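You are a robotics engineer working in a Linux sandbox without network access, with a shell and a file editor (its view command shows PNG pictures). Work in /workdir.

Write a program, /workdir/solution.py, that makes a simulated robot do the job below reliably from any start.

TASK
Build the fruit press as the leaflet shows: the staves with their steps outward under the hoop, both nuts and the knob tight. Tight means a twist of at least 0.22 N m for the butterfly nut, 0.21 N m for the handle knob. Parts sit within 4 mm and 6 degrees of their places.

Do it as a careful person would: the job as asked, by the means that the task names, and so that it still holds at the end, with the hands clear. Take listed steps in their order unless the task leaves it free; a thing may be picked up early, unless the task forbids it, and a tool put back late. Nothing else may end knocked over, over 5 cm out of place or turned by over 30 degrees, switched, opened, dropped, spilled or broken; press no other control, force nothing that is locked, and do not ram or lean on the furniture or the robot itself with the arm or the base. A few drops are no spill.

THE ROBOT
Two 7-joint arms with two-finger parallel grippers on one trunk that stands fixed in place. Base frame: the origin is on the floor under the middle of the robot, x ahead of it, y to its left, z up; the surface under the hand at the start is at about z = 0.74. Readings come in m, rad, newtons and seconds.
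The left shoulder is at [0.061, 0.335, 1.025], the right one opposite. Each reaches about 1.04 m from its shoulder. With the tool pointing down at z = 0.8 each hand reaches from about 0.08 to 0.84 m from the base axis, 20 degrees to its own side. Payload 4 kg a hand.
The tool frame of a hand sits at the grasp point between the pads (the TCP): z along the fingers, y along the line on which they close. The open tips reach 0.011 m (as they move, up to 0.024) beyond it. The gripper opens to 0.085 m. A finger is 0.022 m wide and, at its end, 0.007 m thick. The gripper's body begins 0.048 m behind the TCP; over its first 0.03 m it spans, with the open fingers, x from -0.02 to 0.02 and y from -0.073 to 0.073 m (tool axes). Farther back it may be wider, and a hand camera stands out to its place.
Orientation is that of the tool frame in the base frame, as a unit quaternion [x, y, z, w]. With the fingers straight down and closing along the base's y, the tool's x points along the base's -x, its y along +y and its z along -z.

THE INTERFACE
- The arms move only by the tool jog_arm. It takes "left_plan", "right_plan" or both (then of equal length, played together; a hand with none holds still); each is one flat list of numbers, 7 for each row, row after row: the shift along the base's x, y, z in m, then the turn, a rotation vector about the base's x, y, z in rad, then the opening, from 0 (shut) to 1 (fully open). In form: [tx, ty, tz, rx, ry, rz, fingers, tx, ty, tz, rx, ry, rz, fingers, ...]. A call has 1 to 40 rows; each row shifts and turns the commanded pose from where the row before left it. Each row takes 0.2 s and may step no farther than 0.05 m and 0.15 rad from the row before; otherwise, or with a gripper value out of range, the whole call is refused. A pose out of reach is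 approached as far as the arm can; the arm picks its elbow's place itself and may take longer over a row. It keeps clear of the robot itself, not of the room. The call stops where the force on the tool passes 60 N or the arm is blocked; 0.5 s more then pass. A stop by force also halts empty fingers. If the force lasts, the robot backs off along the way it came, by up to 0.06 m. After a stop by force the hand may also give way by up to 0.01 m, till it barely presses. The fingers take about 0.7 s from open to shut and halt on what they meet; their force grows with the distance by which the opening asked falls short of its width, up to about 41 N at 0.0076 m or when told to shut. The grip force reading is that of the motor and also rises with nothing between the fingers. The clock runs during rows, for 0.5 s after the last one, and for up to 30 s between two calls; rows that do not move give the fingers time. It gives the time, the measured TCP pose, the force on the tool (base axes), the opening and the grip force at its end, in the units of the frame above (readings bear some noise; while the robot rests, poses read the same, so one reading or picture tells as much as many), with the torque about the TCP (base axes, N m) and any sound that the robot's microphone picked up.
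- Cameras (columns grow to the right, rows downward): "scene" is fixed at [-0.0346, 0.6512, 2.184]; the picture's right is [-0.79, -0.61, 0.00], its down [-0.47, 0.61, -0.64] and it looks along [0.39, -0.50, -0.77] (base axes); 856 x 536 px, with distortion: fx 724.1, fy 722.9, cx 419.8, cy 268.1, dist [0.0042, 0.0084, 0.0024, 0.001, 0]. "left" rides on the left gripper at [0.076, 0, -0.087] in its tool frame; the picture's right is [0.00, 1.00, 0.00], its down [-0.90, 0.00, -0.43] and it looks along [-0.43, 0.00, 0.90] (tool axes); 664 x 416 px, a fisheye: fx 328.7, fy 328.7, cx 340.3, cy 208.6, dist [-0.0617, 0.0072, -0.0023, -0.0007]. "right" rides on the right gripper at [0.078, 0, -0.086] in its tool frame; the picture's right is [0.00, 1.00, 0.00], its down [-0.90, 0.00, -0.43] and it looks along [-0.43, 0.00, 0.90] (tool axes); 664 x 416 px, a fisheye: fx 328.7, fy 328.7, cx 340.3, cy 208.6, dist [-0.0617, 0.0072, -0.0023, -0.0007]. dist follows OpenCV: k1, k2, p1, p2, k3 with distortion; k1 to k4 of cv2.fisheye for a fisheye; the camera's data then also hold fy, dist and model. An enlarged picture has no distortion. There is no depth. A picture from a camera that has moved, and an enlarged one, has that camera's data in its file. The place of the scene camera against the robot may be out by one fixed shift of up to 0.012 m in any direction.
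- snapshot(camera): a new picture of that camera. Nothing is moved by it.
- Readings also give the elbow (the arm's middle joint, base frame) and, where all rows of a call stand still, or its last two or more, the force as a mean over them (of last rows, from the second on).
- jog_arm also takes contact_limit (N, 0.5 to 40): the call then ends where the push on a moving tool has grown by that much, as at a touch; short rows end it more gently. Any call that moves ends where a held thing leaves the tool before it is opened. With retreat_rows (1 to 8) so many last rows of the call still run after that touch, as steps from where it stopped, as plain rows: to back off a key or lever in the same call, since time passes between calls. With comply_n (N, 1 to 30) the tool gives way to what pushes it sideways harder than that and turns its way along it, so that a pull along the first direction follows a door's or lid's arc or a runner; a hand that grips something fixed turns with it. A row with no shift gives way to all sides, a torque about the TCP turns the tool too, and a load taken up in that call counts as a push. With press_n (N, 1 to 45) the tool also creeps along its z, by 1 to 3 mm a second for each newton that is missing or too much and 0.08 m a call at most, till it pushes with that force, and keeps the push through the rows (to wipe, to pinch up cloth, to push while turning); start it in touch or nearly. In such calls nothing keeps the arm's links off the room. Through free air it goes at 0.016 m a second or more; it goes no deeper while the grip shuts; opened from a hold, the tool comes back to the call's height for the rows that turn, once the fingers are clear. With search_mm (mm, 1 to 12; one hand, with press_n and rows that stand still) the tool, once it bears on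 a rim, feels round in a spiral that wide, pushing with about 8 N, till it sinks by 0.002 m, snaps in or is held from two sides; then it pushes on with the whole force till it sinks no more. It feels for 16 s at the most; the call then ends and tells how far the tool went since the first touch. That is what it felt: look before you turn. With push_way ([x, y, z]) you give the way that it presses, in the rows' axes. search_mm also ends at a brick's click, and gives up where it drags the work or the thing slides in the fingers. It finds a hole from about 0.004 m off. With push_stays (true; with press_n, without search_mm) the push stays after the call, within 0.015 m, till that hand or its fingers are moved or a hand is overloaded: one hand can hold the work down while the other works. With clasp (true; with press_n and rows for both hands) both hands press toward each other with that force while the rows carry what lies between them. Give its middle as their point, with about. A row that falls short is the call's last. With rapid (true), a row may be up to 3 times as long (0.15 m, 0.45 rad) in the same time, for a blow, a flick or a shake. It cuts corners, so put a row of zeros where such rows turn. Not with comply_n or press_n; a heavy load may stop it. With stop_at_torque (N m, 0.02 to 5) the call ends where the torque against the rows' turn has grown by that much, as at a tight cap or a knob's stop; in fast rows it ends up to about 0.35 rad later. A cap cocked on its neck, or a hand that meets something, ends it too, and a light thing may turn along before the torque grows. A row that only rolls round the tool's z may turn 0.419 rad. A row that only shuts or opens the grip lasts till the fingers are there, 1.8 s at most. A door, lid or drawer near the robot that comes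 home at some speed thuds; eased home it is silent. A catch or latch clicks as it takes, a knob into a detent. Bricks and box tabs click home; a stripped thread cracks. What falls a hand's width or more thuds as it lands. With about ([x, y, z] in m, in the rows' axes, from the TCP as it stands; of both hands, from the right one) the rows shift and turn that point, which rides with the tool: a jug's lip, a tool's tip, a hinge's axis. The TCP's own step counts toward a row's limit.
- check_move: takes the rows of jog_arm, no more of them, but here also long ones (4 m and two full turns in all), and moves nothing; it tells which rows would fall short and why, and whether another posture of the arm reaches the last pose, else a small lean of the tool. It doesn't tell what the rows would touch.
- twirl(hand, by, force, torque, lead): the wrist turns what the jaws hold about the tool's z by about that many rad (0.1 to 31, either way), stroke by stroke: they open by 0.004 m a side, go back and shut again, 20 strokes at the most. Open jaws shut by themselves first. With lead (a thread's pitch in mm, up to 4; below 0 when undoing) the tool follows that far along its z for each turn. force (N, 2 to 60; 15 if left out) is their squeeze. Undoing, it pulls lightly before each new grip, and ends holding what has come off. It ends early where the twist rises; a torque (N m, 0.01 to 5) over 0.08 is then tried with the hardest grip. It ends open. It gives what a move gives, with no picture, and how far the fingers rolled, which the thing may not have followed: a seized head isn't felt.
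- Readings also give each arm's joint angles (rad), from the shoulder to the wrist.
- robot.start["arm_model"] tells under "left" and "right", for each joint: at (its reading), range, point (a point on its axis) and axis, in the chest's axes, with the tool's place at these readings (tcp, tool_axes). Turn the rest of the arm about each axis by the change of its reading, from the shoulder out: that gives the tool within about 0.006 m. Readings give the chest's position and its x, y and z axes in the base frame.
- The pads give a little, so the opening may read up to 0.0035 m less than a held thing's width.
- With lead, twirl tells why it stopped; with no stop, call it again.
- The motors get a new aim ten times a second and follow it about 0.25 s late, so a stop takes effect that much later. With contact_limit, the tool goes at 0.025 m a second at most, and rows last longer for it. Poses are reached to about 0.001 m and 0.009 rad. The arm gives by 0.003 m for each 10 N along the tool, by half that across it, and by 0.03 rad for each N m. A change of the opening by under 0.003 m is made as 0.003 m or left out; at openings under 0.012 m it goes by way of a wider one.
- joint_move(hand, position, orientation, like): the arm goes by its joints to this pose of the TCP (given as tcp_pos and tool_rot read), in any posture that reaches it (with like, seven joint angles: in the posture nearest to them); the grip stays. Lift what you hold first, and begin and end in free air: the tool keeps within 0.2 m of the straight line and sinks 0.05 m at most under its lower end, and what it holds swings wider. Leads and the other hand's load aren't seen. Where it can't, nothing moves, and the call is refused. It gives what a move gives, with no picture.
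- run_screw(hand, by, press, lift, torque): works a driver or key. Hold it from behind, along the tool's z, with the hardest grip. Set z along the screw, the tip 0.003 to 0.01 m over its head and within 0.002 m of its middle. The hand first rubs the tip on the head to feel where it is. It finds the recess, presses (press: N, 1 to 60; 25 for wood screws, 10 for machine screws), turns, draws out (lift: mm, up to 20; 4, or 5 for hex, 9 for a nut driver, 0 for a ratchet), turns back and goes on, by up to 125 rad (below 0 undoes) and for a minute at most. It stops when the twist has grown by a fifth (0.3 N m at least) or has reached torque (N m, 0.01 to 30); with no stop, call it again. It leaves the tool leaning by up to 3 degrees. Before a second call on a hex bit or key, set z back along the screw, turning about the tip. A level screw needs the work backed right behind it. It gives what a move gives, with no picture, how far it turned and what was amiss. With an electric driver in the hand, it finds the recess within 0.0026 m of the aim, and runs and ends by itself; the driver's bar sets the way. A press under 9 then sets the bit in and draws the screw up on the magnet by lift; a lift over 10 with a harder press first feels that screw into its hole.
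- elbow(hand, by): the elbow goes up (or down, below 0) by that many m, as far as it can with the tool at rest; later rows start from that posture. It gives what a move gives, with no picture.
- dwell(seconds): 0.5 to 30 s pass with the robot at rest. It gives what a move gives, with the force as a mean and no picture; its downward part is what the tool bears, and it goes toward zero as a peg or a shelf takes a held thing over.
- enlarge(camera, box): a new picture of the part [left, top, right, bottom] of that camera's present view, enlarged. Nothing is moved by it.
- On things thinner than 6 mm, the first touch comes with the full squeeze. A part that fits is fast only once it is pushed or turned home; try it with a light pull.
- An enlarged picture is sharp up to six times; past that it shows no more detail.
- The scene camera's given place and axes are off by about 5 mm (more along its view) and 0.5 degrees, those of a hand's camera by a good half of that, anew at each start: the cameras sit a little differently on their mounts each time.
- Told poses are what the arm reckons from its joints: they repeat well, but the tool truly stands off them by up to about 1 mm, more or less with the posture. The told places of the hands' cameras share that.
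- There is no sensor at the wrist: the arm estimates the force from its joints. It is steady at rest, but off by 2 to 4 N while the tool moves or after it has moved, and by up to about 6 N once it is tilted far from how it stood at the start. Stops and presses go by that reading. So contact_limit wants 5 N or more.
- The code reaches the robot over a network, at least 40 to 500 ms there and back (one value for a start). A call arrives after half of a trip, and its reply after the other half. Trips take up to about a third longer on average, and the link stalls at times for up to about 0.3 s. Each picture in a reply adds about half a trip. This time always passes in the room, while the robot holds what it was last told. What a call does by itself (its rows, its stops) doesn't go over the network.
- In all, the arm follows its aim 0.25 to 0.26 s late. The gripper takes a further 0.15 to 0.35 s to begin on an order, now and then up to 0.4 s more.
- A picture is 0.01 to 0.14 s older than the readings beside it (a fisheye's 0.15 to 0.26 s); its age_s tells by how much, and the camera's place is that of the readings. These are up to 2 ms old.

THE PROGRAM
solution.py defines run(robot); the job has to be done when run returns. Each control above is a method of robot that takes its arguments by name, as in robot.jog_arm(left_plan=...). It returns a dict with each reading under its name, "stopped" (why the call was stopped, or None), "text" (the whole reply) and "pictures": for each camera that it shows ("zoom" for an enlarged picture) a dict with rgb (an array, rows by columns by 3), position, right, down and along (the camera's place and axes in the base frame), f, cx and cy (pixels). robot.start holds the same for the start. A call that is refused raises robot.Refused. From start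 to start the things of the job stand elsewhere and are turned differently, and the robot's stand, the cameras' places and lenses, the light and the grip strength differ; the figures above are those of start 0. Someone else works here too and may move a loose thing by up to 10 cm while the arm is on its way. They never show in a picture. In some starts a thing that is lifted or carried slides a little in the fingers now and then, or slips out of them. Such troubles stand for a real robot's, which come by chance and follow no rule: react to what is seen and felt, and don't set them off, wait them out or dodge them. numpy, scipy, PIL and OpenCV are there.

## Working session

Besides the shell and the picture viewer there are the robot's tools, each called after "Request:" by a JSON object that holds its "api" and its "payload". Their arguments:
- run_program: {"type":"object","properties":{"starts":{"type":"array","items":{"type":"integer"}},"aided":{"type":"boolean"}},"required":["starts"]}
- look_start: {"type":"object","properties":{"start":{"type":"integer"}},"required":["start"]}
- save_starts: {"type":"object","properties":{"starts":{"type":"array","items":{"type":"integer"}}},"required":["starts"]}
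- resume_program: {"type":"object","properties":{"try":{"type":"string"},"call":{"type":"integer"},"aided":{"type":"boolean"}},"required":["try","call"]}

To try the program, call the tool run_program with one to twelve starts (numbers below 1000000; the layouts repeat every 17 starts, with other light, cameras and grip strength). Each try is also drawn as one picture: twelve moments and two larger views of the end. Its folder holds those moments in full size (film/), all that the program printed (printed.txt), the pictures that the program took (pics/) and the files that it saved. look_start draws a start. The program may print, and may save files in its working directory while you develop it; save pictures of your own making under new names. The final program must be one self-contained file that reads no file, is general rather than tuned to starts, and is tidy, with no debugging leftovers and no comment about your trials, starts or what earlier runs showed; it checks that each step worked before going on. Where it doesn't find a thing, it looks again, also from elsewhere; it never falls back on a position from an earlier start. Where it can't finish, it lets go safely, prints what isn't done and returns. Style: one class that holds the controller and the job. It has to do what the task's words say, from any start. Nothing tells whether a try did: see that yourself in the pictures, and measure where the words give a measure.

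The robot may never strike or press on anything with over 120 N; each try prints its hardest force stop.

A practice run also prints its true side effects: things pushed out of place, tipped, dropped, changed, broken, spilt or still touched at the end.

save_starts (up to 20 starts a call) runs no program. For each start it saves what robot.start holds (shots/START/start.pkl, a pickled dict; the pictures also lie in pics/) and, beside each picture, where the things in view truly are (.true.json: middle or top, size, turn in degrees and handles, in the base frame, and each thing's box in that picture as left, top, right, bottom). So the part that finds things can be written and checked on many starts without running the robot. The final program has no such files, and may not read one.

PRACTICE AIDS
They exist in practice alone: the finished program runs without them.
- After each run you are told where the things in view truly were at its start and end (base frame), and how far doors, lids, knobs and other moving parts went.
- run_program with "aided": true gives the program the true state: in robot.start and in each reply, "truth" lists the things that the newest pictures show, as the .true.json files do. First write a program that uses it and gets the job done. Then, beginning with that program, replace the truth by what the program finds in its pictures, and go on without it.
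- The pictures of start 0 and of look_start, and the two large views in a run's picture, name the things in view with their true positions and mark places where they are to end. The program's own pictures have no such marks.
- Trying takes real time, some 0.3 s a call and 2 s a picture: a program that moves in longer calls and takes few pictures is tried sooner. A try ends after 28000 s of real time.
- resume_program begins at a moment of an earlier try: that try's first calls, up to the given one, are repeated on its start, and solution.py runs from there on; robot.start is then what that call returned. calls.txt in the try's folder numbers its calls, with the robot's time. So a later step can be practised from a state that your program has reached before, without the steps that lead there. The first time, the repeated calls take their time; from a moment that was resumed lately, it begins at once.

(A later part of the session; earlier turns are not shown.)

```bash
cd /workdir; cat src/d_builder.py | sed -n 1,420p
```

```text
# ---------------------------------------------------------------- the controller and the job

class PressBuilder:
    """Keeps track of every thing on the table, and assembles the press with both arms.

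    A thing has a place relative to its parent: a hand, another thing, or the base frame (None).
    A setback raises RuntimeError; the step is then tried again after a new survey.
    """

    PARK = {hand: pose(0.42, 0.48 * SIDE[hand], 1.08, rz=90 * DEG * SIDE[hand]) @ DOWN for hand in HANDS}
    PARKED_JOINTS = np.array([-0.3, 0.19, 0.1, 1.53, -0.02, 1.42, -1.15])
    LOOKOUTS = ({"left": ((0.48, 0.05, 1.08), (0.6, 0.27, 1.05), (0.45, 0.47, 1.08)),
                 "right": ((0.48, -0.1, 1.08), (0.6, -0.33, 1.05), (0.45, -0.5, 1.08))},
                {"left": ((0.61, 0.1, 1.03), (0.42, 0.25, 1.06), (0.6, 0.42, 1.05)),
                 "right": ((0.61, -0.14, 1.03), (0.42, -0.3, 1.06), (0.6, -0.48, 1.05))})
    ATTEMPTS = 12
    GAP = 18 * MM
    LIFT = 18 * MM

    def __init__(self, robot):
        self.robot = robot
        self.reading, self.tool = {}, {}
        self.note(robot.start)
        self.opening = {hand: 1.0 for hand in HANDS}
        self.mount = {hand: NOMINAL_MOUNT for hand in HANDS}
        self.lens = {hand: robot.start["pictures"][hand] for hand in HANDS}
        self.table_edge = self.tabletop = None
        self.berth = np.zeros(2)
        self.random = np.random.default_rng(0)
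        self.surveys = 0
        self.unsettled = False
        self.things = {}
        for name in ("leaflet", "basin", "beam", "rack 1", "rack 2", "hoop", "handle", "nut 1", "nut 2", "knob"):
            self.add(name)
        for k in range(10):
            self.add(f"stave {k + 1}", f"rack {k // 5 + 1}", RACK_SLOTS[k % 5])

    # ------------------------------------------------------------ what is where

    def add(self, name, parent=None, place=None):
        kind = name.split()[0]
        self.things[name] = Record(name=name, kind=kind, shape=SHAPES[kind], parent=parent, place=place,
                                   grasp=None, seat=None, fast=False, haunts=[], views=[], misses=[])

    def where(self, thing):
        """The thing's pose in the base frame, or None while it is lost."""
        if thing.parent is None or thing.place is None:
            return thing.place
        parent = self.tool[thing.parent] if thing.parent in HANDS else self.where(self.things[thing.parent])
        return None if parent is None else parent @ thing.place

    def children(self, name):
        return [thing for thing in self.things.values() if thing.parent == name]

    def held(self, hand):
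        return next(iter(self.children(hand)), None)

    def group(self, thing):
        return [thing] + self.children(thing.name)

    def bodies(self, things):
        return [(thing.shape, self.where(thing)) for thing in things if self.where(thing) is not None]

    def others(self, things):
        names = [thing.name for thing in things if thing is not None]
        return [thing for thing in self.things.values() if thing.name not in names]

    def missing(self):
        return [thing.name for thing in self.things.values() if self.where(thing) is None]

    def bulk(self, things):
        """Points that outline the things, in the base frame."""
        return np.vstack([np.zeros((0, 3))] + [apply(place, shape.bulk) for shape, place in self.bodies(things)])

    def lose(self, thing, why):
        """Forgets where a thing is, and reports the setback."""
        thing.haunts, thing.views, thing.misses = thing.haunts[:2] + [self.where(thing)], [], []
        thing.parent = thing.place = thing.seat = None
        raise RuntimeError(f"the {thing.name} {why}")

    def attach(self, thing, parent):
        place = self.where(thing)
        if parent is not None:
            place = inv(self.tool[parent] if parent in HANDS else self.where(self.things[parent])) @ place
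        thing.parent, thing.place = parent, place

    # ------------------------------------------------------------ moving

    def note(self, reply):
        self.reading.update(reply)
        for hand in HANDS:
            if hand + "_tcp_pos" in reply:
                turn = Rotation.from_quat(reply[hand + "_tool_rot"]).as_rotvec()
                self.tool[hand] = pose(*reply[hand + "_tcp_pos"], *turn)
        return reply

    def call(self, control, **arguments):
        try:
            return self.note(getattr(self.robot, control)(**arguments))
        except self.robot.Refused as refusal:
            raise RuntimeError(f"{control} was refused: {refusal}") from refusal

    def angles(self, hand):
        return np.array(self.reading[hand + "_joint angles"])

    def width(self, hand):
        return self.reading[hand + "_width"]

    def jog(self, hand, rows, **options):
        """Plays rows of shift and turn; returns why they were stopped, if they were."""
        for first in range(0, len(rows), 40):
            plan = [float(value) for row in rows[first:first + 40] for value in (*row, self.opening[hand])]
            stopped = self.call("jog_arm", **{hand + "_plan": plan}, **options)["stopped"]
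            if stopped:
                return stopped
        return None

    def move(self, hand, *goals, pace=0.045, **options):
        """Goes through the goals; returns why it was stopped, if it was."""
        here, rows = self.tool[hand], []
        roll = -SIDE[hand] * self.angles(hand)[6]
        for goal in goals:
            for there in glide(hand, here, goal, roll, pace):
                rows.append(np.r_[there[:3, 3] - here[:3, 3], numbers(there @ inv(here))[3:]])
                here, roll = there, roll + wrap(roll_of(hand, there) - roll)
        return self.jog(hand, rows + [np.zeros(6)], **options)

    def go(self, hand, *goals, **options):
        """A move through free air, which has to arrive, and with what the hand holds."""
        for way in (goals, goals[-1:]):
            stopped = self.move(hand, *way, **options)
            self.check_hold(hand)
            if stopped:
                raise RuntimeError(f"the {hand} hand was stopped: {stopped}")
            miss = numbers(inv(goals[-1]) @ self.tool[hand])
            if norm(miss[:3]) < 0.008 and norm(miss[3:]) < 0.05:
                return
            if norm(miss[:3]) > 0.02 or norm(miss[3:]) > 0.1:
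                break
        raise RuntimeError(f"the {hand} hand fell short")

    def set_width(self, hand, width):
        self.opening[hand] = min(1.0, width / FULL_WIDTH)
        self.jog(hand, [np.zeros(6)])

    def check_hold(self, hand):
        thing = self.held(hand)
        if thing is not None and self.width(hand) < max(0.5 * thing.grasp.width, thing.grasp.width - 0.012):
            self.lose(thing, "left the fingers")

    def cruise_height(self, hand, tool):
        """The height of the TCP at which the hand, so turned, and its load pass over everything."""
        lowest = apply(tool, gripper_model(0.0).bulk)[:, 2].min()
        load = self.held(hand)
        if load is not None:
            lowest = min(lowest, apply(tool @ load.place, load.shape.bulk)[:, 2].min())
        standing = self.bulk(self.others([*map(self.held, HANDS), self.things["leaflet"]]))
        top = standing[:, 2].max(initial=TABLE + (0.225 if self.things["basin"].place is None else 0))
        return tool[2, 3] - lowest + top + 0.015

    def travel(self, hand, goal, width=None):
        """Goes up, over everything and down to the goal, with the other hand out of the way."""
        for other in HANDS:
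            flipped = self.angles(other)[[1, 5]].min() < 0
            if flipped or (other != hand and norm((self.tool[other] - self.PARK[other])[:3, 3]) > 0.06):
                self.park(other)
        here = self.tool[hand]
        height = max(self.cruise_height(hand, here), self.cruise_height(hand, goal))
        if width is not None:
            self.go(hand, *ascent(hand, here, height))
            self.opening[hand] = min(1.0, width / FULL_WIDTH)
            here = self.tool[hand]
        self.go(hand, *ascent(hand, here, height), *ascent(hand, goal, height)[::-1], goal)

    def park(self, hand):
        """Takes the hand aside; an arm that has got into an odd posture is led back by its joints."""
        way_up = ascent(hand, self.tool[hand], self.cruise_height(hand, self.tool[hand]))
        stopped = self.move(hand, *way_up, self.PARK[hand])
        self.check_hold(hand)
        if stopped:
            raise RuntimeError(f"the {hand} hand was stopped: {stopped}")
        oddness = np.abs(self.angles(hand) - self.PARKED_JOINTS).max()
        if oddness > 1:
            for angles in np.linspace(self.angles(hand), self.PARKED_JOINTS, int(oddness / 0.15) + 2)[1:]:
                tool = pose(*self.reading["chest position"]) @ tool_at(self.robot.start["arm_model"][hand], angles)
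                with contextlib.suppress(RuntimeError):
                    self.call("joint_move", hand=hand, position=tool[:3, 3].tolist(), like=angles.tolist(),
                              orientation=Rotation.from_matrix(tool[:3, :3]).as_quat().tolist())
        self.go(hand, self.PARK[hand])

    # ------------------------------------------------------------ seeing

    def picture(self, hand, points=None):
        """A view from the hand's camera: the whole of it, or enlarged on these points."""
        if points is None:
            picture = self.call("snapshot", camera=hand)["pictures"][hand]
        else:
            lens = self.lens[hand]
            wide = Record(camera=self.tool[hand] @ self.mount[hand], f=lens["f"], centre=(lens["cx"], lens["cy"]),
                          fisheye=lens["dist"][:4])
            size = np.array(lens["rgb"].shape[1::-1])
            pixels = np.clip(project(wide, points), 0, size)
            side = int(np.clip(np.ptp(pixels, axis=0).max() + 30, 110, size[1]))
            corner = np.clip((pixels.min(0) + pixels.max(0) - side) / 2, 0, size - side).astype(int)
            picture = self.call("enlarge", camera=hand, box=np.r_[corner, corner + side].tolist())["pictures"]["zoom"]
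        view = make_view(picture, self.mount[hand], self.width(hand))
        self.tool[hand] = view.tool
        return view

    def calibrate(self, hand):
        """Learns how the camera sits on its mount from the open pads; their long edges also fit at false depths."""
        pads = pads_model()
        views = [self.picture(hand, apply(self.tool[hand], pads.points[side * pads.points[:, 1] >= 0]))
                 for side in (0, 1, -1)]
        fits = []
        for depth in np.linspace(-0.012, 0.012, 5):
            mount = NOMINAL_MOUNT @ pose(z=depth)
            for chosen, leeway in ((views[:1], 0.007), (views, 0.002), (views, 0.002)):
                for view in chosen:
                    view.camera = mount
                limits = (leeway,) * 3 + (0.01,) * 3
                motion, agreement = fit_edges(chosen, [(pads, np.eye(4))], lambda view: [], mount, limits)
                mount = inv(motion) @ mount
            fits.append((agreement, mount))
        agreement, self.mount[hand] = max(fits, key=lambda fit: fit[0])
        self.debug("CALIB", hand, round(agreement, 2), np.round(numbers(inv(NOMINAL_MOUNT) @ self.mount[hand]) * 1000, 1))
        if agreement < 0.6:
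            raise RuntimeError(f"the {hand} camera could not be calibrated")

    def match(self, views, things, frame, limits, leap=np.eye(4)):
        """Fits things, as one rigid group and after a first leap, to the views; the rest may hide parts of them."""
        rest = self.bodies(self.others(things))
        motion, agreement = fit_edges(views, [(shape, leap @ place) for shape, place in self.bodies(things)],
                                      lambda view: rest + [(gripper_model(view.width, False), view.tool)],
                                      frame, limits)
        return motion @ leap, agreement

    def refit(self, views, thing, leeway):
        """Corrects the place of a loose thing, with what stands in it; returns how well the views agree."""
        leeway = min(leeway, thing.shape.radius / 2)
        turn = leeway / thing.shape.radius
        if upright := stands(thing.place):
            frame = thing.place = settled(thing.place)
            limits = (leeway, 0.05 if thing.kind == "leaflet" else leeway, 0.002, 0.004, 0.004, turn)
        else:
            frame, limits = thing.place @ pose(*thing.shape.middle), (leeway,) * 3 + (turn,) * 3
        motion, agreement = self.match(views, self.group(thing), frame, limits)
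        thing.place = motion @ thing.place
        hover = self.bulk([thing])[:, 2].min() - TABLE
        if not upright and hover < 4 * MM:
            thing.place = raised(thing.place, -hover)
        return agreement

    def match_warily(self, view, thing, frame, narrow, wide, leaps=()):
        """Fits a thing within narrow limits; a fit within the wide ones is believed only if it is clearly better.

        Where the narrow fit fails outright, the wide one is also begun from each of the leaps.
        """
        near = self.match([view], [thing], frame, narrow)
        leaps = [np.eye(4), *leaps] if near[1] < 0.38 else [np.eye(4)]
        far = max((self.match([view], [thing], frame, wide, leap) for leap in leaps), key=lambda fit: fit[1])
        return far if far[1] > near[1] + 0.12 else near

    def refit_held(self, view, thing):
        """Corrects the place of a thing between the pads, where it may have slid or swung."""
        pads, turn = view.tool @ pose(z=0.014), 1 / max(thing.shape.radius, 0.02)
        middle = apply(self.where(thing), thing.shape.middle)
        leaps = [pose(z=-0.009)] + [pads @ pose(ry=swing) @ inv(pads) for swing in np.linspace(-0.55, 0.55, 12)]
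        sags = [leap for leap in leaps if apply(leap, middle)[2] < middle[2] - 0.5 * MM]
        motion, agreement = self.match_warily(view, thing, pads, (0.001, 0.0006, 0.001, 0.012, 0.001 * turn, 0.015),
                                              (0.004, 0.0006, 0.007, 0.012, 0.007 * turn, 0.015), sags)
        thing.place = inv(view.tool) @ motion @ self.where(thing)
        return agreement

    def standing_matches(self, views, thing):
        """The likeliest (score, pose) of a lost thing, by its colour and outline, if it stands on the table."""
        colour, yaws = LOOKS[thing.kind]
        members = [(thing.shape, np.eye(4))]
        allowed = self.tabletop
        if thing.kind == "rack":
            members += [(child.shape, child.place) for child in self.children(thing.name)]
        if thing.kind == "leaflet":
            members = [(model([box(0, 14, -211, 211, 0, 6, "paper")]), np.eye(4))]
            allowed = allowed & (MAP_X > self.table_edge + 0.2)[:, None]
        maps = colour_maps(views, colour, self.bodies(self.things.values()))
        matches = best_matches(maps, stencil(members), np.array(yaws) * DEG, allowed, 4)
        return [(score, place) for score, place in matches if score > 0.2]

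    def search_standing(self, views, thing):
        """Seeks a lost thing all over the table, first by its colour and outline and then by its edges."""
        best, best_place = 0.85, None
        for likeness, thing.place in self.standing_matches(views, thing):
            agreement = self.refit(views, thing, 0.013)
            if 0.3 < agreement < 0.7:
                agreement = self.refit(views, thing, 0.013)
            if agreement > 0.35 and likeness + agreement > best:
                best, best_place = likeness + agreement, thing.place
        thing.place = best_place

    def look_round(self, spot, radius):
        """Wide and enlarged views of a spot from three sides."""
        hand = min(HANDS, key=lambda hand: norm(spot - SHOULDER[hand]) + (self.held(hand) is not None))
        wide, close = [], []
        for turn in (-90 * DEG, 0, 90 * DEG):
            tool = pose(*spot, rz=heading(spot - SHOULDER[hand]) + turn) @ pose(0.05) @ DOWN
            self.travel(hand, drawn_in(hand, raised(tool, self.cruise_height(hand, tool) - tool[2, 3])))
            wide.append(add_maps(self.picture(hand)))
            close.append(self.picture(hand, spot + radius * grid((-1, 1), (-1, 1), (0,))))
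        return wide, close

    def fallen_matches(self, views, thing, region):
        """The likeliest (score, pose) of a lost part in any attitude, within a region of the map."""
        colour, known = LOOKS[thing.kind][0], self.bodies(self.things.values())
        blobs = np.argwhere((colour_maps(views, colour, known) > 0.6) & region)
        if len(blobs) < 10:
            return []
        seeds = np.column_stack((MAP_X[blobs[:, 1]], MAP_Y[blobs[:, 2]], TABLE + np.array(LEVELS)[blobs[:, 0]]))
        evidence = [colour_evidence(view, colour, known, self.tabletop) for view in views]
        return fit_outline(views, evidence, thing.shape, seeds, self.random)

    def search_anyhow(self, views, thing):
        """Seeks a part that may have been moved or have fallen, and looks closely at each likely spot."""
        shape = thing.shape
        likely = [place for _, place in self.standing_matches(views, thing)] + thing.haunts
        fallen = [place for _, place in self.fallen_matches(views, thing, self.tabletop)]
        leads = []
        for thing.place in likely + fallen:
            leads.append((self.refit(views, thing, 0.008), apply(thing.place, shape.middle)))
        for _ in range(3):
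            thing.place = None
            if not leads:
                return
            spot = max(leads, key=lambda lead: lead[0])[1]
            leads = [lead for lead in leads if norm(lead[1] - spot) > 0.04]
            wide, close = self.look_round(spot, shape.radius + 0.02)
            region = self.tabletop & (np.hypot(MAP_X[:, None] - spot[0], MAP_Y - spot[1]) < shape.radius + 0.02)
            places = [place for place in likely if norm(apply(place, shape.middle) - spot) < 0.04]
            for _, place in self.fallen_matches(wide, thing, region):
                places += likenesses(shape, place)
            if thing.kind == "knob" and places:
                places += [pose(*apply(places[-1], shape.middle)) @ turn @ pose(*-shape.middle) for turn in ON_LOBES]
            fits = []
            for thing.place in places:
                if thing.place[2, 2] > 0 or thing.kind not in REVERSIBLE:
                    self.refit(close, thing, 0.008)
                    fits.append((self.refit(close, thing, 0.003), thing.place))
            agreement, thing.place = max(fits, key=lambda fit: fit[0], default=(0, None))
            self.debug("ANYHOW", thing.name, np.round(spot, 3), np.round(sorted(fit[0] for fit in fits)[::-1][:5], 2), thing.place is not None and np.round(numbers(thing.place), 3))
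            if agreement > (0.5 if thing.kind == "knob" else 0.55):
                thing.views = [] if stands(thing.place) else close[::2]
                return
        thing.place = None

    def find_tabletop(self, views):
        """Marks the cells of the map that lie on the table: beyond its edges the floor and the wall look warm."""
        warmth = colour_maps(views, "warm", [])[0]
        ahead = warmth[:140, np.abs(MAP_Y) < 0.5].mean(1)
        self.table_edge = MAP_X[3 + np.argmax(ahead[:-6] - ahead[6:])]
        beyond = MAP_Y[warmth[(MAP_X > self.table_edge) & (MAP_X < 0.85)].mean(0) > 0.3]
        left, right = beyond[beyond > 0.49].min(initial=1), beyond[beyond < -0.57].max(initial=-1)
        self.tabletop = (MAP_X > self.table_edge + 0.004)[:, None] & (MAP_Y > right + 0.006) & (MAP_Y < left - 0.006)

    def survey(self):
        """Looks over the whole table, confirms what is known and seeks what is not; past a load, only the basin."""
        views = []
        for hand in sorted(HANDS, key=lambda hand: SIDE[hand] * self.tool[hand][1, 3]):
            if self.held(hand) is None:
                self.park(hand)
                self.opening[hand] = 1.0
            for spot in self.LOOKOUTS[self.surveys % 2][hand]:
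                self.travel(hand, pose(*spot, rz=90 * DEG * SIDE[hand]) @ DOWN)
                views.append(add_maps(self.picture(hand)))
        self.surveys += 1
        if self.tabletop is None:
            self.find_tabletop(views)
        loose = self.children(None)
        if any(map(self.held, HANDS)):
            loose = [self.things["basin"]]
        for thing in loose:
            known = thing.place
            if known is not None and thing.kind != "leaflet" and self.refit(views, thing, 0.004) < 0.5:
                thing.haunts, thing.place = [known], None
            elif thing.views:
                thing.place = known
        for thing in loose:
            if thing.place is None and (self.surveys == 1 or thing.kind not in ENTRY):
                self.search_standing(views, thing)
        for thing in loose:
            if thing.place is None and thing.kind in ENTRY:
                self.search_anyhow(views, thing)

    def observe(self, hand, thing, points=None):
        """Measures a thing, with what stands in it, and what the hand holds, in one enlarged picture."""
        load = self.held(hand)
        view = self.picture(hand, self.bulk([thing]) if points is None else points)
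        root = thing if thing.parent is None else self.things[thing.parent]
        if self.refit([view] + root.views, root, 0.006) < 0.33:
            self.lose(root, "is not where it was")
        if load is not None and self.refit_held(view, load) < 0.3:
            self.check_hold(hand)
            raise RuntimeError(f"the {load.name} sits askew in the fingers")
        return view

    def check_in_rack(self, view, stave):
        """Makes sure that a stave stands in its slot of the rack, and which way its step faces."""
        agreements = []
        for _ in BOTH_ENDS:
            agreements.append(self.match([view], [stave], self.where(stave), (0.001,) * 3 + (0.01,) * 3)[1])
            stave.place = stave.place @ HALF_TURN
        if max(agreements) < 0.45:
            self.lose(stave, "is not in its rack")
        if agreements[1] > agreements[0] + 0.15:
            stave.place = stave.place @ HALF_TURN
            raise RuntimeError(f"the {stave.name} faces the other way")

    def check_in_seat(self, hand, thing):
        """Lifts the open hand and measures that the thing sits where it should; returns how far it is turned there."""
        self.go(hand, drawn_in(hand, raised(self.tool[hand], 0.04)), pace=0.02)
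        view = self.observe(hand, thing)
        turns = np.full(3, 0.002 / max(thing.shape.radius, 0.05))
```

```bash
cd /workdir; cat src/d_builder.py | sed -n 420,969p | cut -c1-200 | head -300
```

```text
        turns = np.full(3, 0.002 / max(thing.shape.radius, 0.05))
        motion, agreement = self.match_warily(view, thing, self.where(thing), (0.001, 0.001, 0.001, *turns),
                                              (0.002, 0.002, 0.01, *3 * turns))
        if agreement < 0.4:
            self.lose(thing, "is not in its seat")
        found = motion @ self.where(thing)
        off = numbers(inv(self.where(thing)) @ found)
        if norm((*off[:2], max(off[2], 0))) > 3.2 * MM or norm(off[3:5]) > 5 * DEG:
            thing.parent, thing.place, thing.seat = None, found, None
            raise RuntimeError(f"the {thing.name} is not home")
        self.debug("seat", thing.name, round(agreement, 2), np.round(off * 1000, 1))
        return off[5]

    def follow_on_stud(self, hand, thing):
        """Measures where a nut or the knob stands and how it is turned; the picture only bounds its reckoned height."""
        basin, expected = self.things["basin"], self.where(thing)
        view = self.picture(hand, apply(expected, 2 * thing.shape.bulk))
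        best, found = 0.0, expected
        for yaw in (0, 30, -30, 60, -60, 90) if thing.kind == "nut" else (0, 15):
            motion, agreement = self.match([view], [thing], expected, (0.0025, 0.0025, 0.005, 0.01, 0.01, 0.4),
                                           expected @ pose(rz=yaw * DEG) @ inv(expected))
            if agreement > best:
                best, found = agreement, motion @ expected
            if best > 0.75:
                break
        if best < 0.35:
            self.miss_on_stud(thing, "was not seen on its stud")
        *shift, higher = (found - expected)[:3, 3]
        basin.place = pose(*shift) @ basin.place
        height = max(thing.place[2, 3] + higher - np.clip(higher, -2.5 * MM, 2.5 * MM), thing.seat[2, 3])
        thing.place = pose(*thing.seat[:2, 3], height, rz=heading((inv(basin.place) @ found)[:3, 0]))
        self.debug("stud fit", round(best, 2), np.round((found - expected)[:3, 3] * 1000, 1))

    def miss_on_stud(self, thing, why):
        """Reports a setback at a stud; a part that has run down some of its thread can't have left it."""
        if self.gap(thing, thing.seat) > THREAD_LENGTH - PITCH:
            self.lose(thing, why)
        raise RuntimeError(f"the {thing.name} {why}")

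    # ------------------------------------------------------------ planning

    @staticmethod
    def approachable(hand, tool, width, obstacles):
        """Whether the gripper, so far open, clears the table and the obstacle points on its way down to a pose."""
        gripper = gripper_model(round(width, 3))
        if apply(tool, gripper.bulk)[:, 2].min() < TABLE + 1 * MM:
            return False
        for step in [raised(tool, height) for height in (0, 0.01, 0.02, 0.035)] + ascent(hand, tool, 0.95):
            local = apply(inv(step), obstacles)
            local = local[((local > gripper.low - 0.01) & (local < gripper.high + 0.01)).all(1)]
            if distances(gripper, local).min(initial=1) < 2.5 * MM:
                return False
        return True

    def picks(self, thing, place=None, final=False):
        """Every (cost, hand, grasp) that can lift a thing at a place; or where it is, but for those that failed."""
        place, misses = (self.where(thing), thing.misses) if place is None else (place, [])
        obstacles = np.vstack((self.bulk(self.others([thing])), apply(place, thing.shape.points)))
        found = []
        for hand, grip in itertools.product(HANDS, GRASPS[thing.kind]):
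            grip = off_the_table(place, grip)
            tool = place @ grip.place
            cost = grip.cost + strain(hand, tool) + strain(hand, raised(tool, self.LIFT))
            in_sight = (tool @ NOMINAL_MOUNT)[2, 2] < -0.48
            if (np.isfinite(cost) and in_sight and (grip.final or not final)
                    and sum(alike(grip, miss) for miss in misses) < 2):
                for grip.opening, risk in ((grip.width + self.GAP, 0), (grip.width + 8 * MM, 1.5)):
                    if self.approachable(hand, tool, grip.opening, obstacles):
                        found.append((cost + risk, hand, grip))
                        break
        return found

    def route(self, thing, picks, goals, height):
        """The easiest pick that brings a thing down from a height onto one of the goals, or None."""
        obstacles = self.bulk(self.others([thing]))
        options = [Record(hand=hand, grip=grip, index=k,
                          cost=cost + 2 * strain(hand, raised(goal @ grip.place, height)))
                   for cost, hand, grip in picks for k, goal in enumerate(goals)]
        for option in sorted(options, key=lambda option: option.cost):
            tool = goals[option.index] @ option.grip.place
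            if (np.isfinite(option.cost + strain(option.hand, tool))
                    and self.approachable(option.hand, tool, option.grip.width + 0.012, obstacles)):
                return option
        return None

    def route_to_seat(self, thing, seats, place=None):
        goals = [self.things["basin"].place @ seat for seat in seats]
        return self.route(thing, self.picks(thing, place, True), goals, ENTRY[thing.kind] + 0.008)

    def free_places(self, thing, attitudes, keep_clear):
        """For one spot of the table after another, the handiest first, the poses in which a thing has room there."""
        crowd = KDTree(np.vstack((self.bulk(self.others([thing])), keep_clear))[:, :2])
        spots = grid(np.arange(self.table_edge + 0.06, 0.69, 0.03), np.arange(-0.44, 0.43, 0.03))
        stretch = np.min([norm(spots - SHOULDER[hand][:2], axis=1) for hand in HANDS], axis=0)
        effort = norm(spots - self.where(thing)[:2, 3], axis=1) + 3 * np.maximum(np.abs(stretch - 0.52) - 0.06, 0)
        rests = [pose(*-apply(turn, thing.shape.middle)[:2], TABLE - apply(turn, thing.shape.points)[:, 2].min()) @ turn
                 for turn in attitudes]
        for spot in spots[np.argsort(effort)]:
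            if crowd.query(spot)[0] > (0.08 if thing.kind == "stave" else 0.035):
                places = [pose(*spot, rz=yaw) @ rest for yaw in ANY_WAY[::2] for rest in rests]
                outlines = [apply(place, thing.shape.bulk)[:, :2] for place in places]
                yield [place for place, outline in zip(places, outlines)
                       if crowd.query(outline)[0].min() > 0.035 and outline[:, 0].min() > self.table_edge + 0.02]

    def route_aside(self, thing, picks, seats=None, keep_clear=np.zeros((0, 3))):
        """A pick and a free place that bring a thing on: upright if that can be, or else lying ready to be stood up."""
        def within_tilt(picks, attitudes):
            return [pick for pick in picks if any((attitude @ pick[2].place)[2, 2] < -0.55 for attitude in attitudes)]

        def leads_on(place):
            if not stands(place):
                return within_tilt(self.picks(thing, place), UPRIGHT)
            return self.route_to_seat(thing, seats, place) if seats else self.picks(thing, place, True)

        leaning = LEANING if thing.kind in THREADED else []
        as_it_hangs = [DOWN @ thing.place] if thing.parent in HANDS else []
        for attitudes in (UPRIGHT, leaning, LYING, as_it_hangs):
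            fitting = within_tilt(picks, attitudes)
            for places in itertools.islice(self.free_places(thing, attitudes, keep_clear), 60 if fitting else 0):
                while option := self.route(thing, fitting, places, self.LIFT):
                    option.place = places.pop(option.index)
                    if leads_on(settled(option.place)):
                        return option
        return None

    def route_into_open(self, thing):
        """A hand, its pose with shut fingers on a hemmed-in part, and the shift that frees the part best; or None."""
        place, outline, obstacles = self.where(thing), self.bulk([thing]), self.bulk(self.others([thing]))
        crowd = KDTree(obstacles)
        room = min(crowd.query(outline)[0].min() - 1.5 * MM, 0.004)
        middle = apply(place, thing.shape.middle)
        top = outline[norm((outline - middle)[:, :2], axis=1) < 0.012, 2].max(initial=middle[2])
        tools = [pose(*middle[:2], top + tip_reach(0.0), rz=yaw) @ DOWN for yaw in ANY_WAY[::2]]
        options = []
        for length, way in itertools.product((0.025, 0.05, 0.09, 0.14), heading(place[:3, 2]) + ANY_WAY[::2]):
            shift = pose(length * np.cos(way), length * np.sin(way))
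            track = np.vstack([outline + share * shift[:3, 3] for share in np.linspace(0, 1, 12)])
            if crowd.query(track)[0].min() > room and track[:, 0].min() > self.table_edge + 0.01:
                ease = sum(np.exp(-cost) for cost, _, _ in self.picks(thing, shift @ place)) / (length + 0.05)
                options += [Record(cost=strain(hand, tool) + strain(hand, shift @ tool) - np.log(ease), hand=hand,
                                   tool=tool, shift=shift) for hand in HANDS for tool in tools if ease > 0]
        for option in sorted(options, key=lambda option: option.cost):
            if np.isfinite(option.cost) and all(self.approachable(option.hand, tool, 0.0, obstacles)
                                                for tool in (option.tool, option.shift @ option.tool)):
                return option
        return None

    def basin_goal(self):
        """Where to draw the basin so that both arms can work on it, or None if it stands well enough."""
        basin = self.things["basin"]

        def overreach(shift):
            centre, *posts = apply(basin.place, [(x * MM, 0, 0) for x in (0, POST, -POST)])[:, :2] + shift
            reaches = [norm(centre - SHOULDER["left"][:2]) - 0.615, norm(centre - SHOULDER["right"][:2]) - 0.63,
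                       *(norm(post - SHOULDER["right"][:2]) - 0.66 for post in posts)]
            return np.maximum(reaches, 0) @ (2, 1, 0.5, 0.5)

        if overreach(0) < 0.02:
            return None
        outline = apply(basin.place, basin.shape.bulk[::5])
        tall = outline[:, 2] > TABLE + 0.06
        racks = [self.things["rack 1"], self.things["rack 2"]]
        fixed = KDTree(self.bulk(racks + [self.things["leaflet"]])[:, :2])
        staves = KDTree(self.bulk([thing for rack in racks for thing in self.group(rack)])[:, :2])
        shifts = grid(np.arange(-0.3, 0.101, 0.01), np.arange(-0.2, 0.301, 0.01))
        costs = norm(shifts, axis=1) + 5 * np.array([overreach(shift) for shift in shifts])
        best, best_cost = None, 5 * overreach(0) - 0.03
        for k in np.argsort(costs):
            if costs[k] >= best_cost:
                break
            goal, moved = pose(*shifts[k]) @ basin.place, outline[:, :2] + shifts[k]
            if (goal[0, 3] > self.table_edge + 0.114 and fixed.query(moved)[0].min() > 0.02
                    and staves.query(moved[tall])[0].min() > 0.08
                    and fixed.query(self.sweep(goal)[:, :2])[0].min() > 0.008):
                cost = costs[k] + 0.04 * len(self.in_the_way(goal))
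                if cost < best_cost:
                    best, best_cost = goal, cost
        return best

    def sweep(self, goal):
        """Points that the basin passes over on its way to a goal."""
        basin = self.things["basin"]
        outline = apply(basin.place, basin.shape.bulk[basin.shape.bulk[:, 2] < 0.026][::2])
        return np.vstack([outline + share * (goal - basin.place)[:3, 3] for share in np.linspace(0.1, 1, 10)])

    def in_the_way(self, goal):
        """The loose parts that the basin would brush on its way to a goal, or would hem in there."""
        passed = KDTree(self.sweep(goal)[:, :2])
        final = KDTree(apply(goal, SHAPES["basin"].bulk)[:, :2])
        outlines = [(thing, self.bulk([thing])[:, :2]) for thing in self.children(None)
                    if thing.kind in ENTRY and thing.place is not None]
        return [thing for thing, outline in outlines
                if passed.query(outline)[0].min() < 0.012 or final.query(outline)[0].min() < 0.025]

    # ------------------------------------------------------------ handling

    def shut_on(self, hand, grip):
        """Shuts the fingers and tells whether they have met the width of the grasp; if not, they open again."""
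        before = self.opening[hand] * FULL_WIDTH
        self.set_width(hand, 0)
        if abs(self.width(hand) - grip.width + 1.5 * MM) < 3.5 * MM:
            return True
        self.set_width(hand, before)
        return False

    def take(self, hand, thing, grip):
        """Comes down on a thing, measuring it on the way, and shuts the fingers on it."""
        target = self.where(thing) @ grip.place
        thing.misses.append(grip)
        self.travel(hand, ascent(hand, target, self.cruise_height(hand, target))[-1], grip.opening)
        view = self.observe(hand, thing)
        if thing.parent is not None:
            self.check_in_rack(view, thing)
        for height in [0.035] if target[2, 3] > 0.83 else [0.1, 0.035]:
            self.go(hand, drawn_in(hand, raised(self.where(thing) @ grip.place, height)), pace=0.03)
            self.observe(hand, thing)
        target = self.where(thing) @ grip.place
        self.go(hand, drawn_in(hand, raised(target, 0.025)), target, contact_limit=12)
        if not self.shut_on(hand, grip):
            raise RuntimeError(f"the fingers missed the {thing.name}")
        x, _, z, _, turn, _ = numbers(inv(self.tool[hand]) @ target)
        thing.haunts, thing.views, thing.misses = [self.where(thing)], [], []
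        thing.parent, thing.place, thing.grasp = hand, pose(x, 0, z, ry=turn) @ inv(grip.place), grip

    def pick_up(self, hand, thing, grip):
        self.take(hand, thing, grip)
        self.go(hand, raised(self.tool[hand], self.LIFT), pace=0.02)

    def release(self, hand, parent):
        thing = self.held(hand)
        self.attach(thing, parent)
        self.set_width(hand, thing.grasp.width + 0.012)

    def lower(self, hand, distance, force):
        """Goes straight down, by this distance at most, till the tool meets that force."""
        self.move(hand, raised(self.tool[hand], -distance), pace=0.004, contact_limit=force)
        self.check_hold(hand)

    def set_down(self, hand, thing, place):
        """Stands the held thing on the table and looks that it has stayed there."""
        self.travel(hand, raised(place, 0.03) @ inv(thing.place))
        self.refit_held(self.picture(hand, self.bulk([thing])), thing)
        self.go(hand, raised(place, 0.012) @ inv(thing.place), contact_limit=12)
        self.lower(hand, 0.024, 6)
        self.release(hand, None)
        thing.place = settled(pose(*(thing.place - place)[:2, 3]) @ place)
        self.go(hand, drawn_in(hand, raised(self.tool[hand], 0.04)), pace=0.02)
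        self.observe(hand, thing)

    def slide_clear(self, thing):
        """Presses the shut fingers on a part that can't be grasped where it lies, and slides it into the open."""
        thing.misses = []
        option = self.route_into_open(thing) if self.bulk([thing])[:, 2].max() < TABLE + 0.05 else None
        if option is None:
            raise RuntimeError(f"no way was found to move the {thing.name}")
        hand = option.hand
        self.travel(hand, raised(option.tool, 0.012), 0.0)
        self.lower(hand, 0.018, 5)
        self.move(hand, option.shift @ self.tool[hand], pace=0.004, press_n=8)
        self.go(hand, drawn_in(hand, raised(self.tool[hand], 0.04)), pace=0.02)
        thing.haunts, thing.parent, thing.place = [self.where(thing)], None, option.shift @ self.where(thing)
        self.lose(thing, "had to be slid clear")

    def set_aside(self, thing, **needs):
        option = self.route_aside(thing, self.picks(thing), **needs)
        if option is None:
            self.slide_clear(thing)
        else:
            self.pick_up(option.hand, thing, option.grip)
            self.set_down(option.hand, thing, option.place)

    def draw_basin(self, goal):
        """Clears the way and slides the basin along the table, held by the side that leads."""
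        basin = self.things["basin"]
        for thing in self.in_the_way(goal):
            self.set_aside(thing, keep_clear=self.sweep(goal))
        way = unit((goal - basin.place)[:3, 3])
        picks = [(cost - 6 * unit(basin.place[:3, :3] @ (grip.place[:3, 3] * (1, 1, 0))) @ way, hand, grip)
                 for cost, hand, grip in self.picks(basin)]
        option = self.route(basin, picks, [goal], self.LIFT)
        if option is None:
            raise RuntimeError("no way was found to move the basin")
        hand = option.hand
        self.take(hand, basin, option.grip)
        target = pose(*(goal - self.where(basin))[:2, 3]) @ self.tool[hand]
        try:
            if not self.move(hand, target, pace=0.012):
                self.jog(hand, [np.r_[(self.tool[hand] - target)[:3, 3], 0, 0, 0]])
        finally:
            if basin.parent == hand:
                self.release(hand, None)
        self.go(hand, *ascent(hand, self.tool[hand], self.cruise_height(hand, self.tool[hand])))
        self.refit([self.picture(hand)], basin, 0.03)
        self.observe(hand, basin)

    def align(self, hand, thing, seat):
        """Brings the held thing to just above its entry, by pictures that show it together with its seat."""
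        basin = self.things["basin"]

        def above(height):
```

```bash
cd /workdir; cat src/d_builder.py | sed -n 720,969p | cut -c1-200
```

```text
            return raised(basin.place @ seat, ENTRY[thing.kind] + height) @ inv(thing.place)

        def error():
            return numbers(inv(above(0.003) @ thing.place) @ self.where(thing))

        def look():
            near = self.bulk(self.group(basin))
            near = near[norm(near - (basin.place @ seat)[:3, 3], axis=1) < thing.shape.radius + 0.02]
            self.observe(hand, basin, np.vstack((self.bulk([thing]), near)))

        if norm(error()[:3]) > 0.02:
            self.travel(hand, ascent(hand, above(0.03), self.cruise_height(hand, above(0)))[-1])
            look()
            self.go(hand, *ascent(hand, above(0.012), self.tool[hand][2, 3])[::-1], above(0.012), pace=0.03)
        for _ in range(3):
            look()
            off = error()
            self.debug("align", np.round(off * 1000, 1))
            self.go(hand, above(0.003))
            if norm(off[:2]) < 1.5 * MM and norm(off[3:]) * thing.shape.radius < 1.5 * MM:
                break
        for _ in range(2):
            off = (above(0.003) @ thing.place - self.where(thing))[:2, 3]
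            if norm(off) > 0.5 * MM:
                self.go(hand, pose(*0.8 * off) @ self.tool[hand])

    def gap(self, thing, seat):
        """How far a thing stands above its seat."""
        return self.where(thing)[2, 3] - (self.things["basin"].place @ seat)[2, 3]

    def lower_beam(self, hand, beam, seat, nudge):
        """Rests the beam on its studs, swings it about the one in sight till the hidden hole catches, and lowers it."""
        resting = raised(self.tool[hand], ENTRY["beam"] - 0.0055 - self.gap(beam, seat))
        holes = apply(self.where(beam), [(POST * MM, 0, 0), (-POST * MM, 0, 0)])
        pivot = max(holes, key=lambda hole: hole @ resting[:3, 0])
        self.move(hand, *(pose(*pivot, rz=nudge + swing) @ pose(*-pivot) @ resting
                          for swing in (0, 0.018, -0.018, 0.008, -0.006, 0)), pace=0.001)
        self.check_hold(hand)
        self.debug("rest", round(self.gap(beam, seat) * 1000, 1))
        if self.gap(beam, seat) < ENTRY["beam"] - 0.0025:
            self.lower(hand, self.gap(beam, seat) + 0.006, 11)
        if 0.002 < self.gap(beam, seat) < 0.02:
            self.lower(hand, self.gap(beam, seat) + 0.006, 16)

    def back_out(self, hand, thing, seat):
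        """Lifts a thing that did not go in clear of its seat; if it has wedged, it is first turned level."""
        clear = raised(self.tool[hand], ENTRY[thing.kind] + 0.012 - self.gap(thing, seat))
        if self.move(hand, clear, contact_limit=16):
            self.refit_held(self.picture(hand, self.bulk([thing])), thing)
            level = raised(self.things["basin"].place @ seat, self.gap(thing, seat))
            self.go(hand, level @ inv(thing.place), pace=0.002)
            self.go(hand, raised(self.tool[hand], ENTRY[thing.kind] + 0.012 - self.gap(thing, seat)), pace=0.004)
        self.check_hold(hand)

    def insert(self, hand, thing, seat):
        """Sets the held thing into its seat, or onto the start of its thread; feels for the way in if need be."""
        engaged, force = (THREAD_LENGTH + 0.0025, 8) if thing.kind in THREADED else (0.006, 14)
        thing.haunts.append(raised(self.things["basin"].place @ seat, THREAD_LENGTH * (thing.kind in THREADED)))
        for nudge in (0, 0.013, -0.013):
            self.align(hand, thing, seat)
            if thing.kind == "beam":
                self.lower_beam(hand, thing, seat, nudge)
            else:
                self.lower(hand, self.gap(thing, seat) + 0.006, force)
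                if self.gap(thing, seat) > engaged:
                    self.debug("gap", thing.name, round(self.gap(thing, seat) * 1000, 1))
                    self.jog(hand, [np.zeros(6)] * 3, press_n=force, search_mm=5, push_way=[0, 0, -1])
                    self.check_hold(hand)
            self.debug("gap", thing.name, round(self.gap(thing, seat) * 1000, 1))
            if self.gap(thing, seat) < engaged:
                self.release(hand, "basin")
                thing.seat = seat
                thing.place = raised(seat, THREAD_LENGTH if thing.kind in THREADED else 0)
                return
            self.back_out(hand, thing, seat)
        raise RuntimeError(f"the {thing.name} did not go in")

    def regrip(self, hand, thing, grips):
        """Winds the open hand back round a nut or the knob on its stud, and shuts it there."""
        grip = min(grips, key=lambda grip: abs(roll_of(hand, self.where(thing) @ grip.place) - 1.0))
        target = self.where(thing) @ grip.place
        target = pose(*target[:3, 3], rz=heading(target[:3, 0])) @ DOWN
        self.go(hand, raised(target, max(0.0, self.tool[hand][2, 3] - target[2, 3])), target)
        if not self.shut_on(hand, grip):
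            self.miss_on_stud(thing, "was missed on its stud")
        return grip

    def tighten(self, hand, thing):
        """Turns a nut or the knob down its stud, till it has come tight and a fresh grip hardly turns it further."""
        basin = self.things["basin"]
        wide = 2 * thing.shape.high[0] + self.GAP
        stops, slips, firm = 0, 0, False
        for _ in range(20):
            self.set_width(hand, wide)
            self.follow_on_stud(hand, thing)
            gap = self.gap(thing, thing.seat)
            self.debug("stud gap", round(gap * 1000, 1), stops, slips, "yaw", round(heading(thing.place[:3, 0]), 3))
            if firm and gap < PITCH:
                self.go(hand, drawn_in(hand, raised(self.tool[hand], 0.04)), pace=0.02)
                return
            by_hub = thing.kind == "nut" and gap < 3 * PITCH
            grips = HUB_GRASPS if by_hub else [grip for grip in GRASPS[thing.kind] if grip.final]
            grip = self.regrip(hand, thing, grips)
            try:
                reply = self.call("twirl", hand=hand, by=3.1 if by_hub or gap < PITCH else 4 * np.pi, force=15,
                                  torque=TWIST if slips < 4 else TWIST_WHEN_SLIPPING, lead=PITCH / MM)
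            finally:
                self.opening[hand] = wide / FULL_WIDTH
            stopped, rolled = "torque" in (reply["stopped"] or ""), abs(reply["fingers rolled"])
            firm = stopped and stops > 0 and rolled < 1.2
            stops += stopped
            slips += not stopped and gap < PITCH / 4
            gap = 0.0 if stopped else max(0.0, gap - PITCH * rolled / (2 * np.pi))
            turned = inv(basin.place) @ self.tool[hand] @ inv(grip.place)
            thing.place = pose(*thing.seat[:2, 3], thing.seat[2, 3] + gap, rz=heading(turned[:3, 0]))
        raise RuntimeError(f"the {thing.name} did not come tight")

    # ------------------------------------------------------------ the job

    def open_seats(self, seats):
        taken = [thing.seat[:3, 3] for thing in self.children("basin") if thing.fast]
        return [seat for seat in seats if all(norm(seat[:3, 3] - place) > 0.005 for place in taken)]

    def prepare(self):
        for hand in sorted(HANDS, key=lambda hand: SIDE[hand] * self.tool[hand][1, 3]):
            self.park(hand)
        for hand in HANDS:
            self.calibrate(hand)
        self.survey()
        if self.missing() and self.surveys < 3:
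            raise RuntimeError(f"not found: {', '.join(self.missing())}")
        return True

    def place_basin(self):
        """One move that brings the basin nearer; tells whether none was needed."""
        basin = self.things["basin"]
        if basin.place is None:
            raise RuntimeError("the basin was not found")
        goal = self.basin_goal() if norm(basin.place[:2, 3] - self.berth) > 0.02 else None
        if goal is not None and self.picks(basin):
            self.draw_basin(goal)
            return False
        self.berth = basin.place[:2, 3]
        return True

    def advance(self, kind, seats):
        """One move toward having another part of this kind in one of the seats; tells whether it now is."""
        if not self.place_basin():
            return False
        parts = [thing for thing in self.things.values()
                 if thing.kind == kind and not thing.fast and self.where(thing) is not None]
        if not parts:
            raise RuntimeError(f"no {kind} was found")
        thing = next((thing for thing in parts if thing.seat is not None), None)
        if thing is None:
            routes = [(option, part) for part in parts if (option := self.route_to_seat(part, seats))]
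            if not routes:
                self.set_aside(max(parts, key=lambda part: len(self.picks(part))), seats=seats)
                return False
            # The most awkward part goes first, while the most seats are still open to it.
            option, thing = max(routes, key=lambda route: route[0].cost - 10 * len(route[1].misses))
            hand = option.hand
            self.debug("FIT", thing.name, hand, round(option.cost, 2))
            self.pick_up(hand, thing, option.grip)
            self.insert(hand, thing, seats[option.index])
        else:
            hand = self.return_to(thing)
        if kind in THREADED:
            self.tighten(hand, thing)
        elif abs(turn := self.check_in_seat(hand, thing)) > 3 * DEG and kind in SWIVELLING:
            self.straighten(thing, turn)
        thing.fast = True
        return True

    def return_to(self, thing):
        """Brings the hand that suits it back round a part that is in its seat; returns that hand."""
        option = self.route(thing, self.picks(thing, self.where(thing), True), [self.where(thing)], 0)
        if option is None:
            raise RuntimeError(f"the {thing.name} is out of reach")
        target = self.where(thing) @ option.grip.place
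        self.travel(option.hand, raised(target, 0.03), option.grip.opening)
        self.go(option.hand, target, contact_limit=12)
        return option.hand

    def straighten(self, thing, turn):
        """Turns a part that has swivelled in its seat back into line."""
        thing.place = thing.seat @ pose(rz=turn)
        hand = self.return_to(thing)
        axis, wide = self.where(thing), self.opening[hand] * FULL_WIDTH
        self.set_width(hand, 0)
        self.move(hand, axis @ pose(rz=-turn) @ inv(axis) @ self.tool[hand], pace=0.004)
        self.set_width(hand, wide)
        thing.place = thing.seat
        self.check_in_seat(hand, thing)

    def recover(self):
        """Sets down what a hand still holds, and looks over the table anew."""
        for hand in HANDS:
            self.jog(hand, [np.zeros(6)])
            self.check_hold(hand)
            if thing := self.held(hand):
                self.survey()
                option = self.route_aside(thing, [(0, hand, Record(place=inv(thing.place), width=thing.grasp.width))])
                if option is None:
                    raise RuntimeError(f"there is no room for the {thing.name}")
                self.set_down(hand, thing, option.place)
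        self.survey()
        if self.missing():
            self.survey()
        self.unsettled = False

    def persist(self, action, *arguments):
        """Repeats an action till it reports success, and recovers from its setbacks; tells whether it did."""
        for _ in range(self.ATTEMPTS):
            try:
                if self.unsettled:
                    self.recover()
                if action(*arguments):
                    return True
            except (RuntimeError, ValueError) as setback:
                self.debug("SETBACK", setback)
                print(f"Setback: {setback}.")
                self.unsettled = self.surveys > 0
        return False

    def withdraw(self):
        """Lets go of anything still held, as low as it will go, and takes both hands away."""
        for hand in sorted(HANDS, key=lambda hand: SIDE[hand] * self.tool[hand][1, 3]):
            if self.held(hand) is not None:
                self.lower(hand, self.tool[hand][2, 3] - TABLE, 6)
                self.release(hand, None)
            self.park(hand)
        return True

    def run(self):
        steps = list(STEPS)
        if self.persist(self.prepare) and self.persist(self.place_basin):
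            while steps:
                _, kind, seats = steps[0]
                if not self.open_seats(seats):
                    steps.pop(0)
                elif not self.persist(self.advance, kind, self.open_seats(seats)):
                    break
        self.unsettled = False
        self.persist(self.withdraw)
        print(f"Not done: {', '.join(title for title, _, _ in steps)}." if steps else "The press is built.")


def run(robot):
    PressBuilder(robot).run()
```

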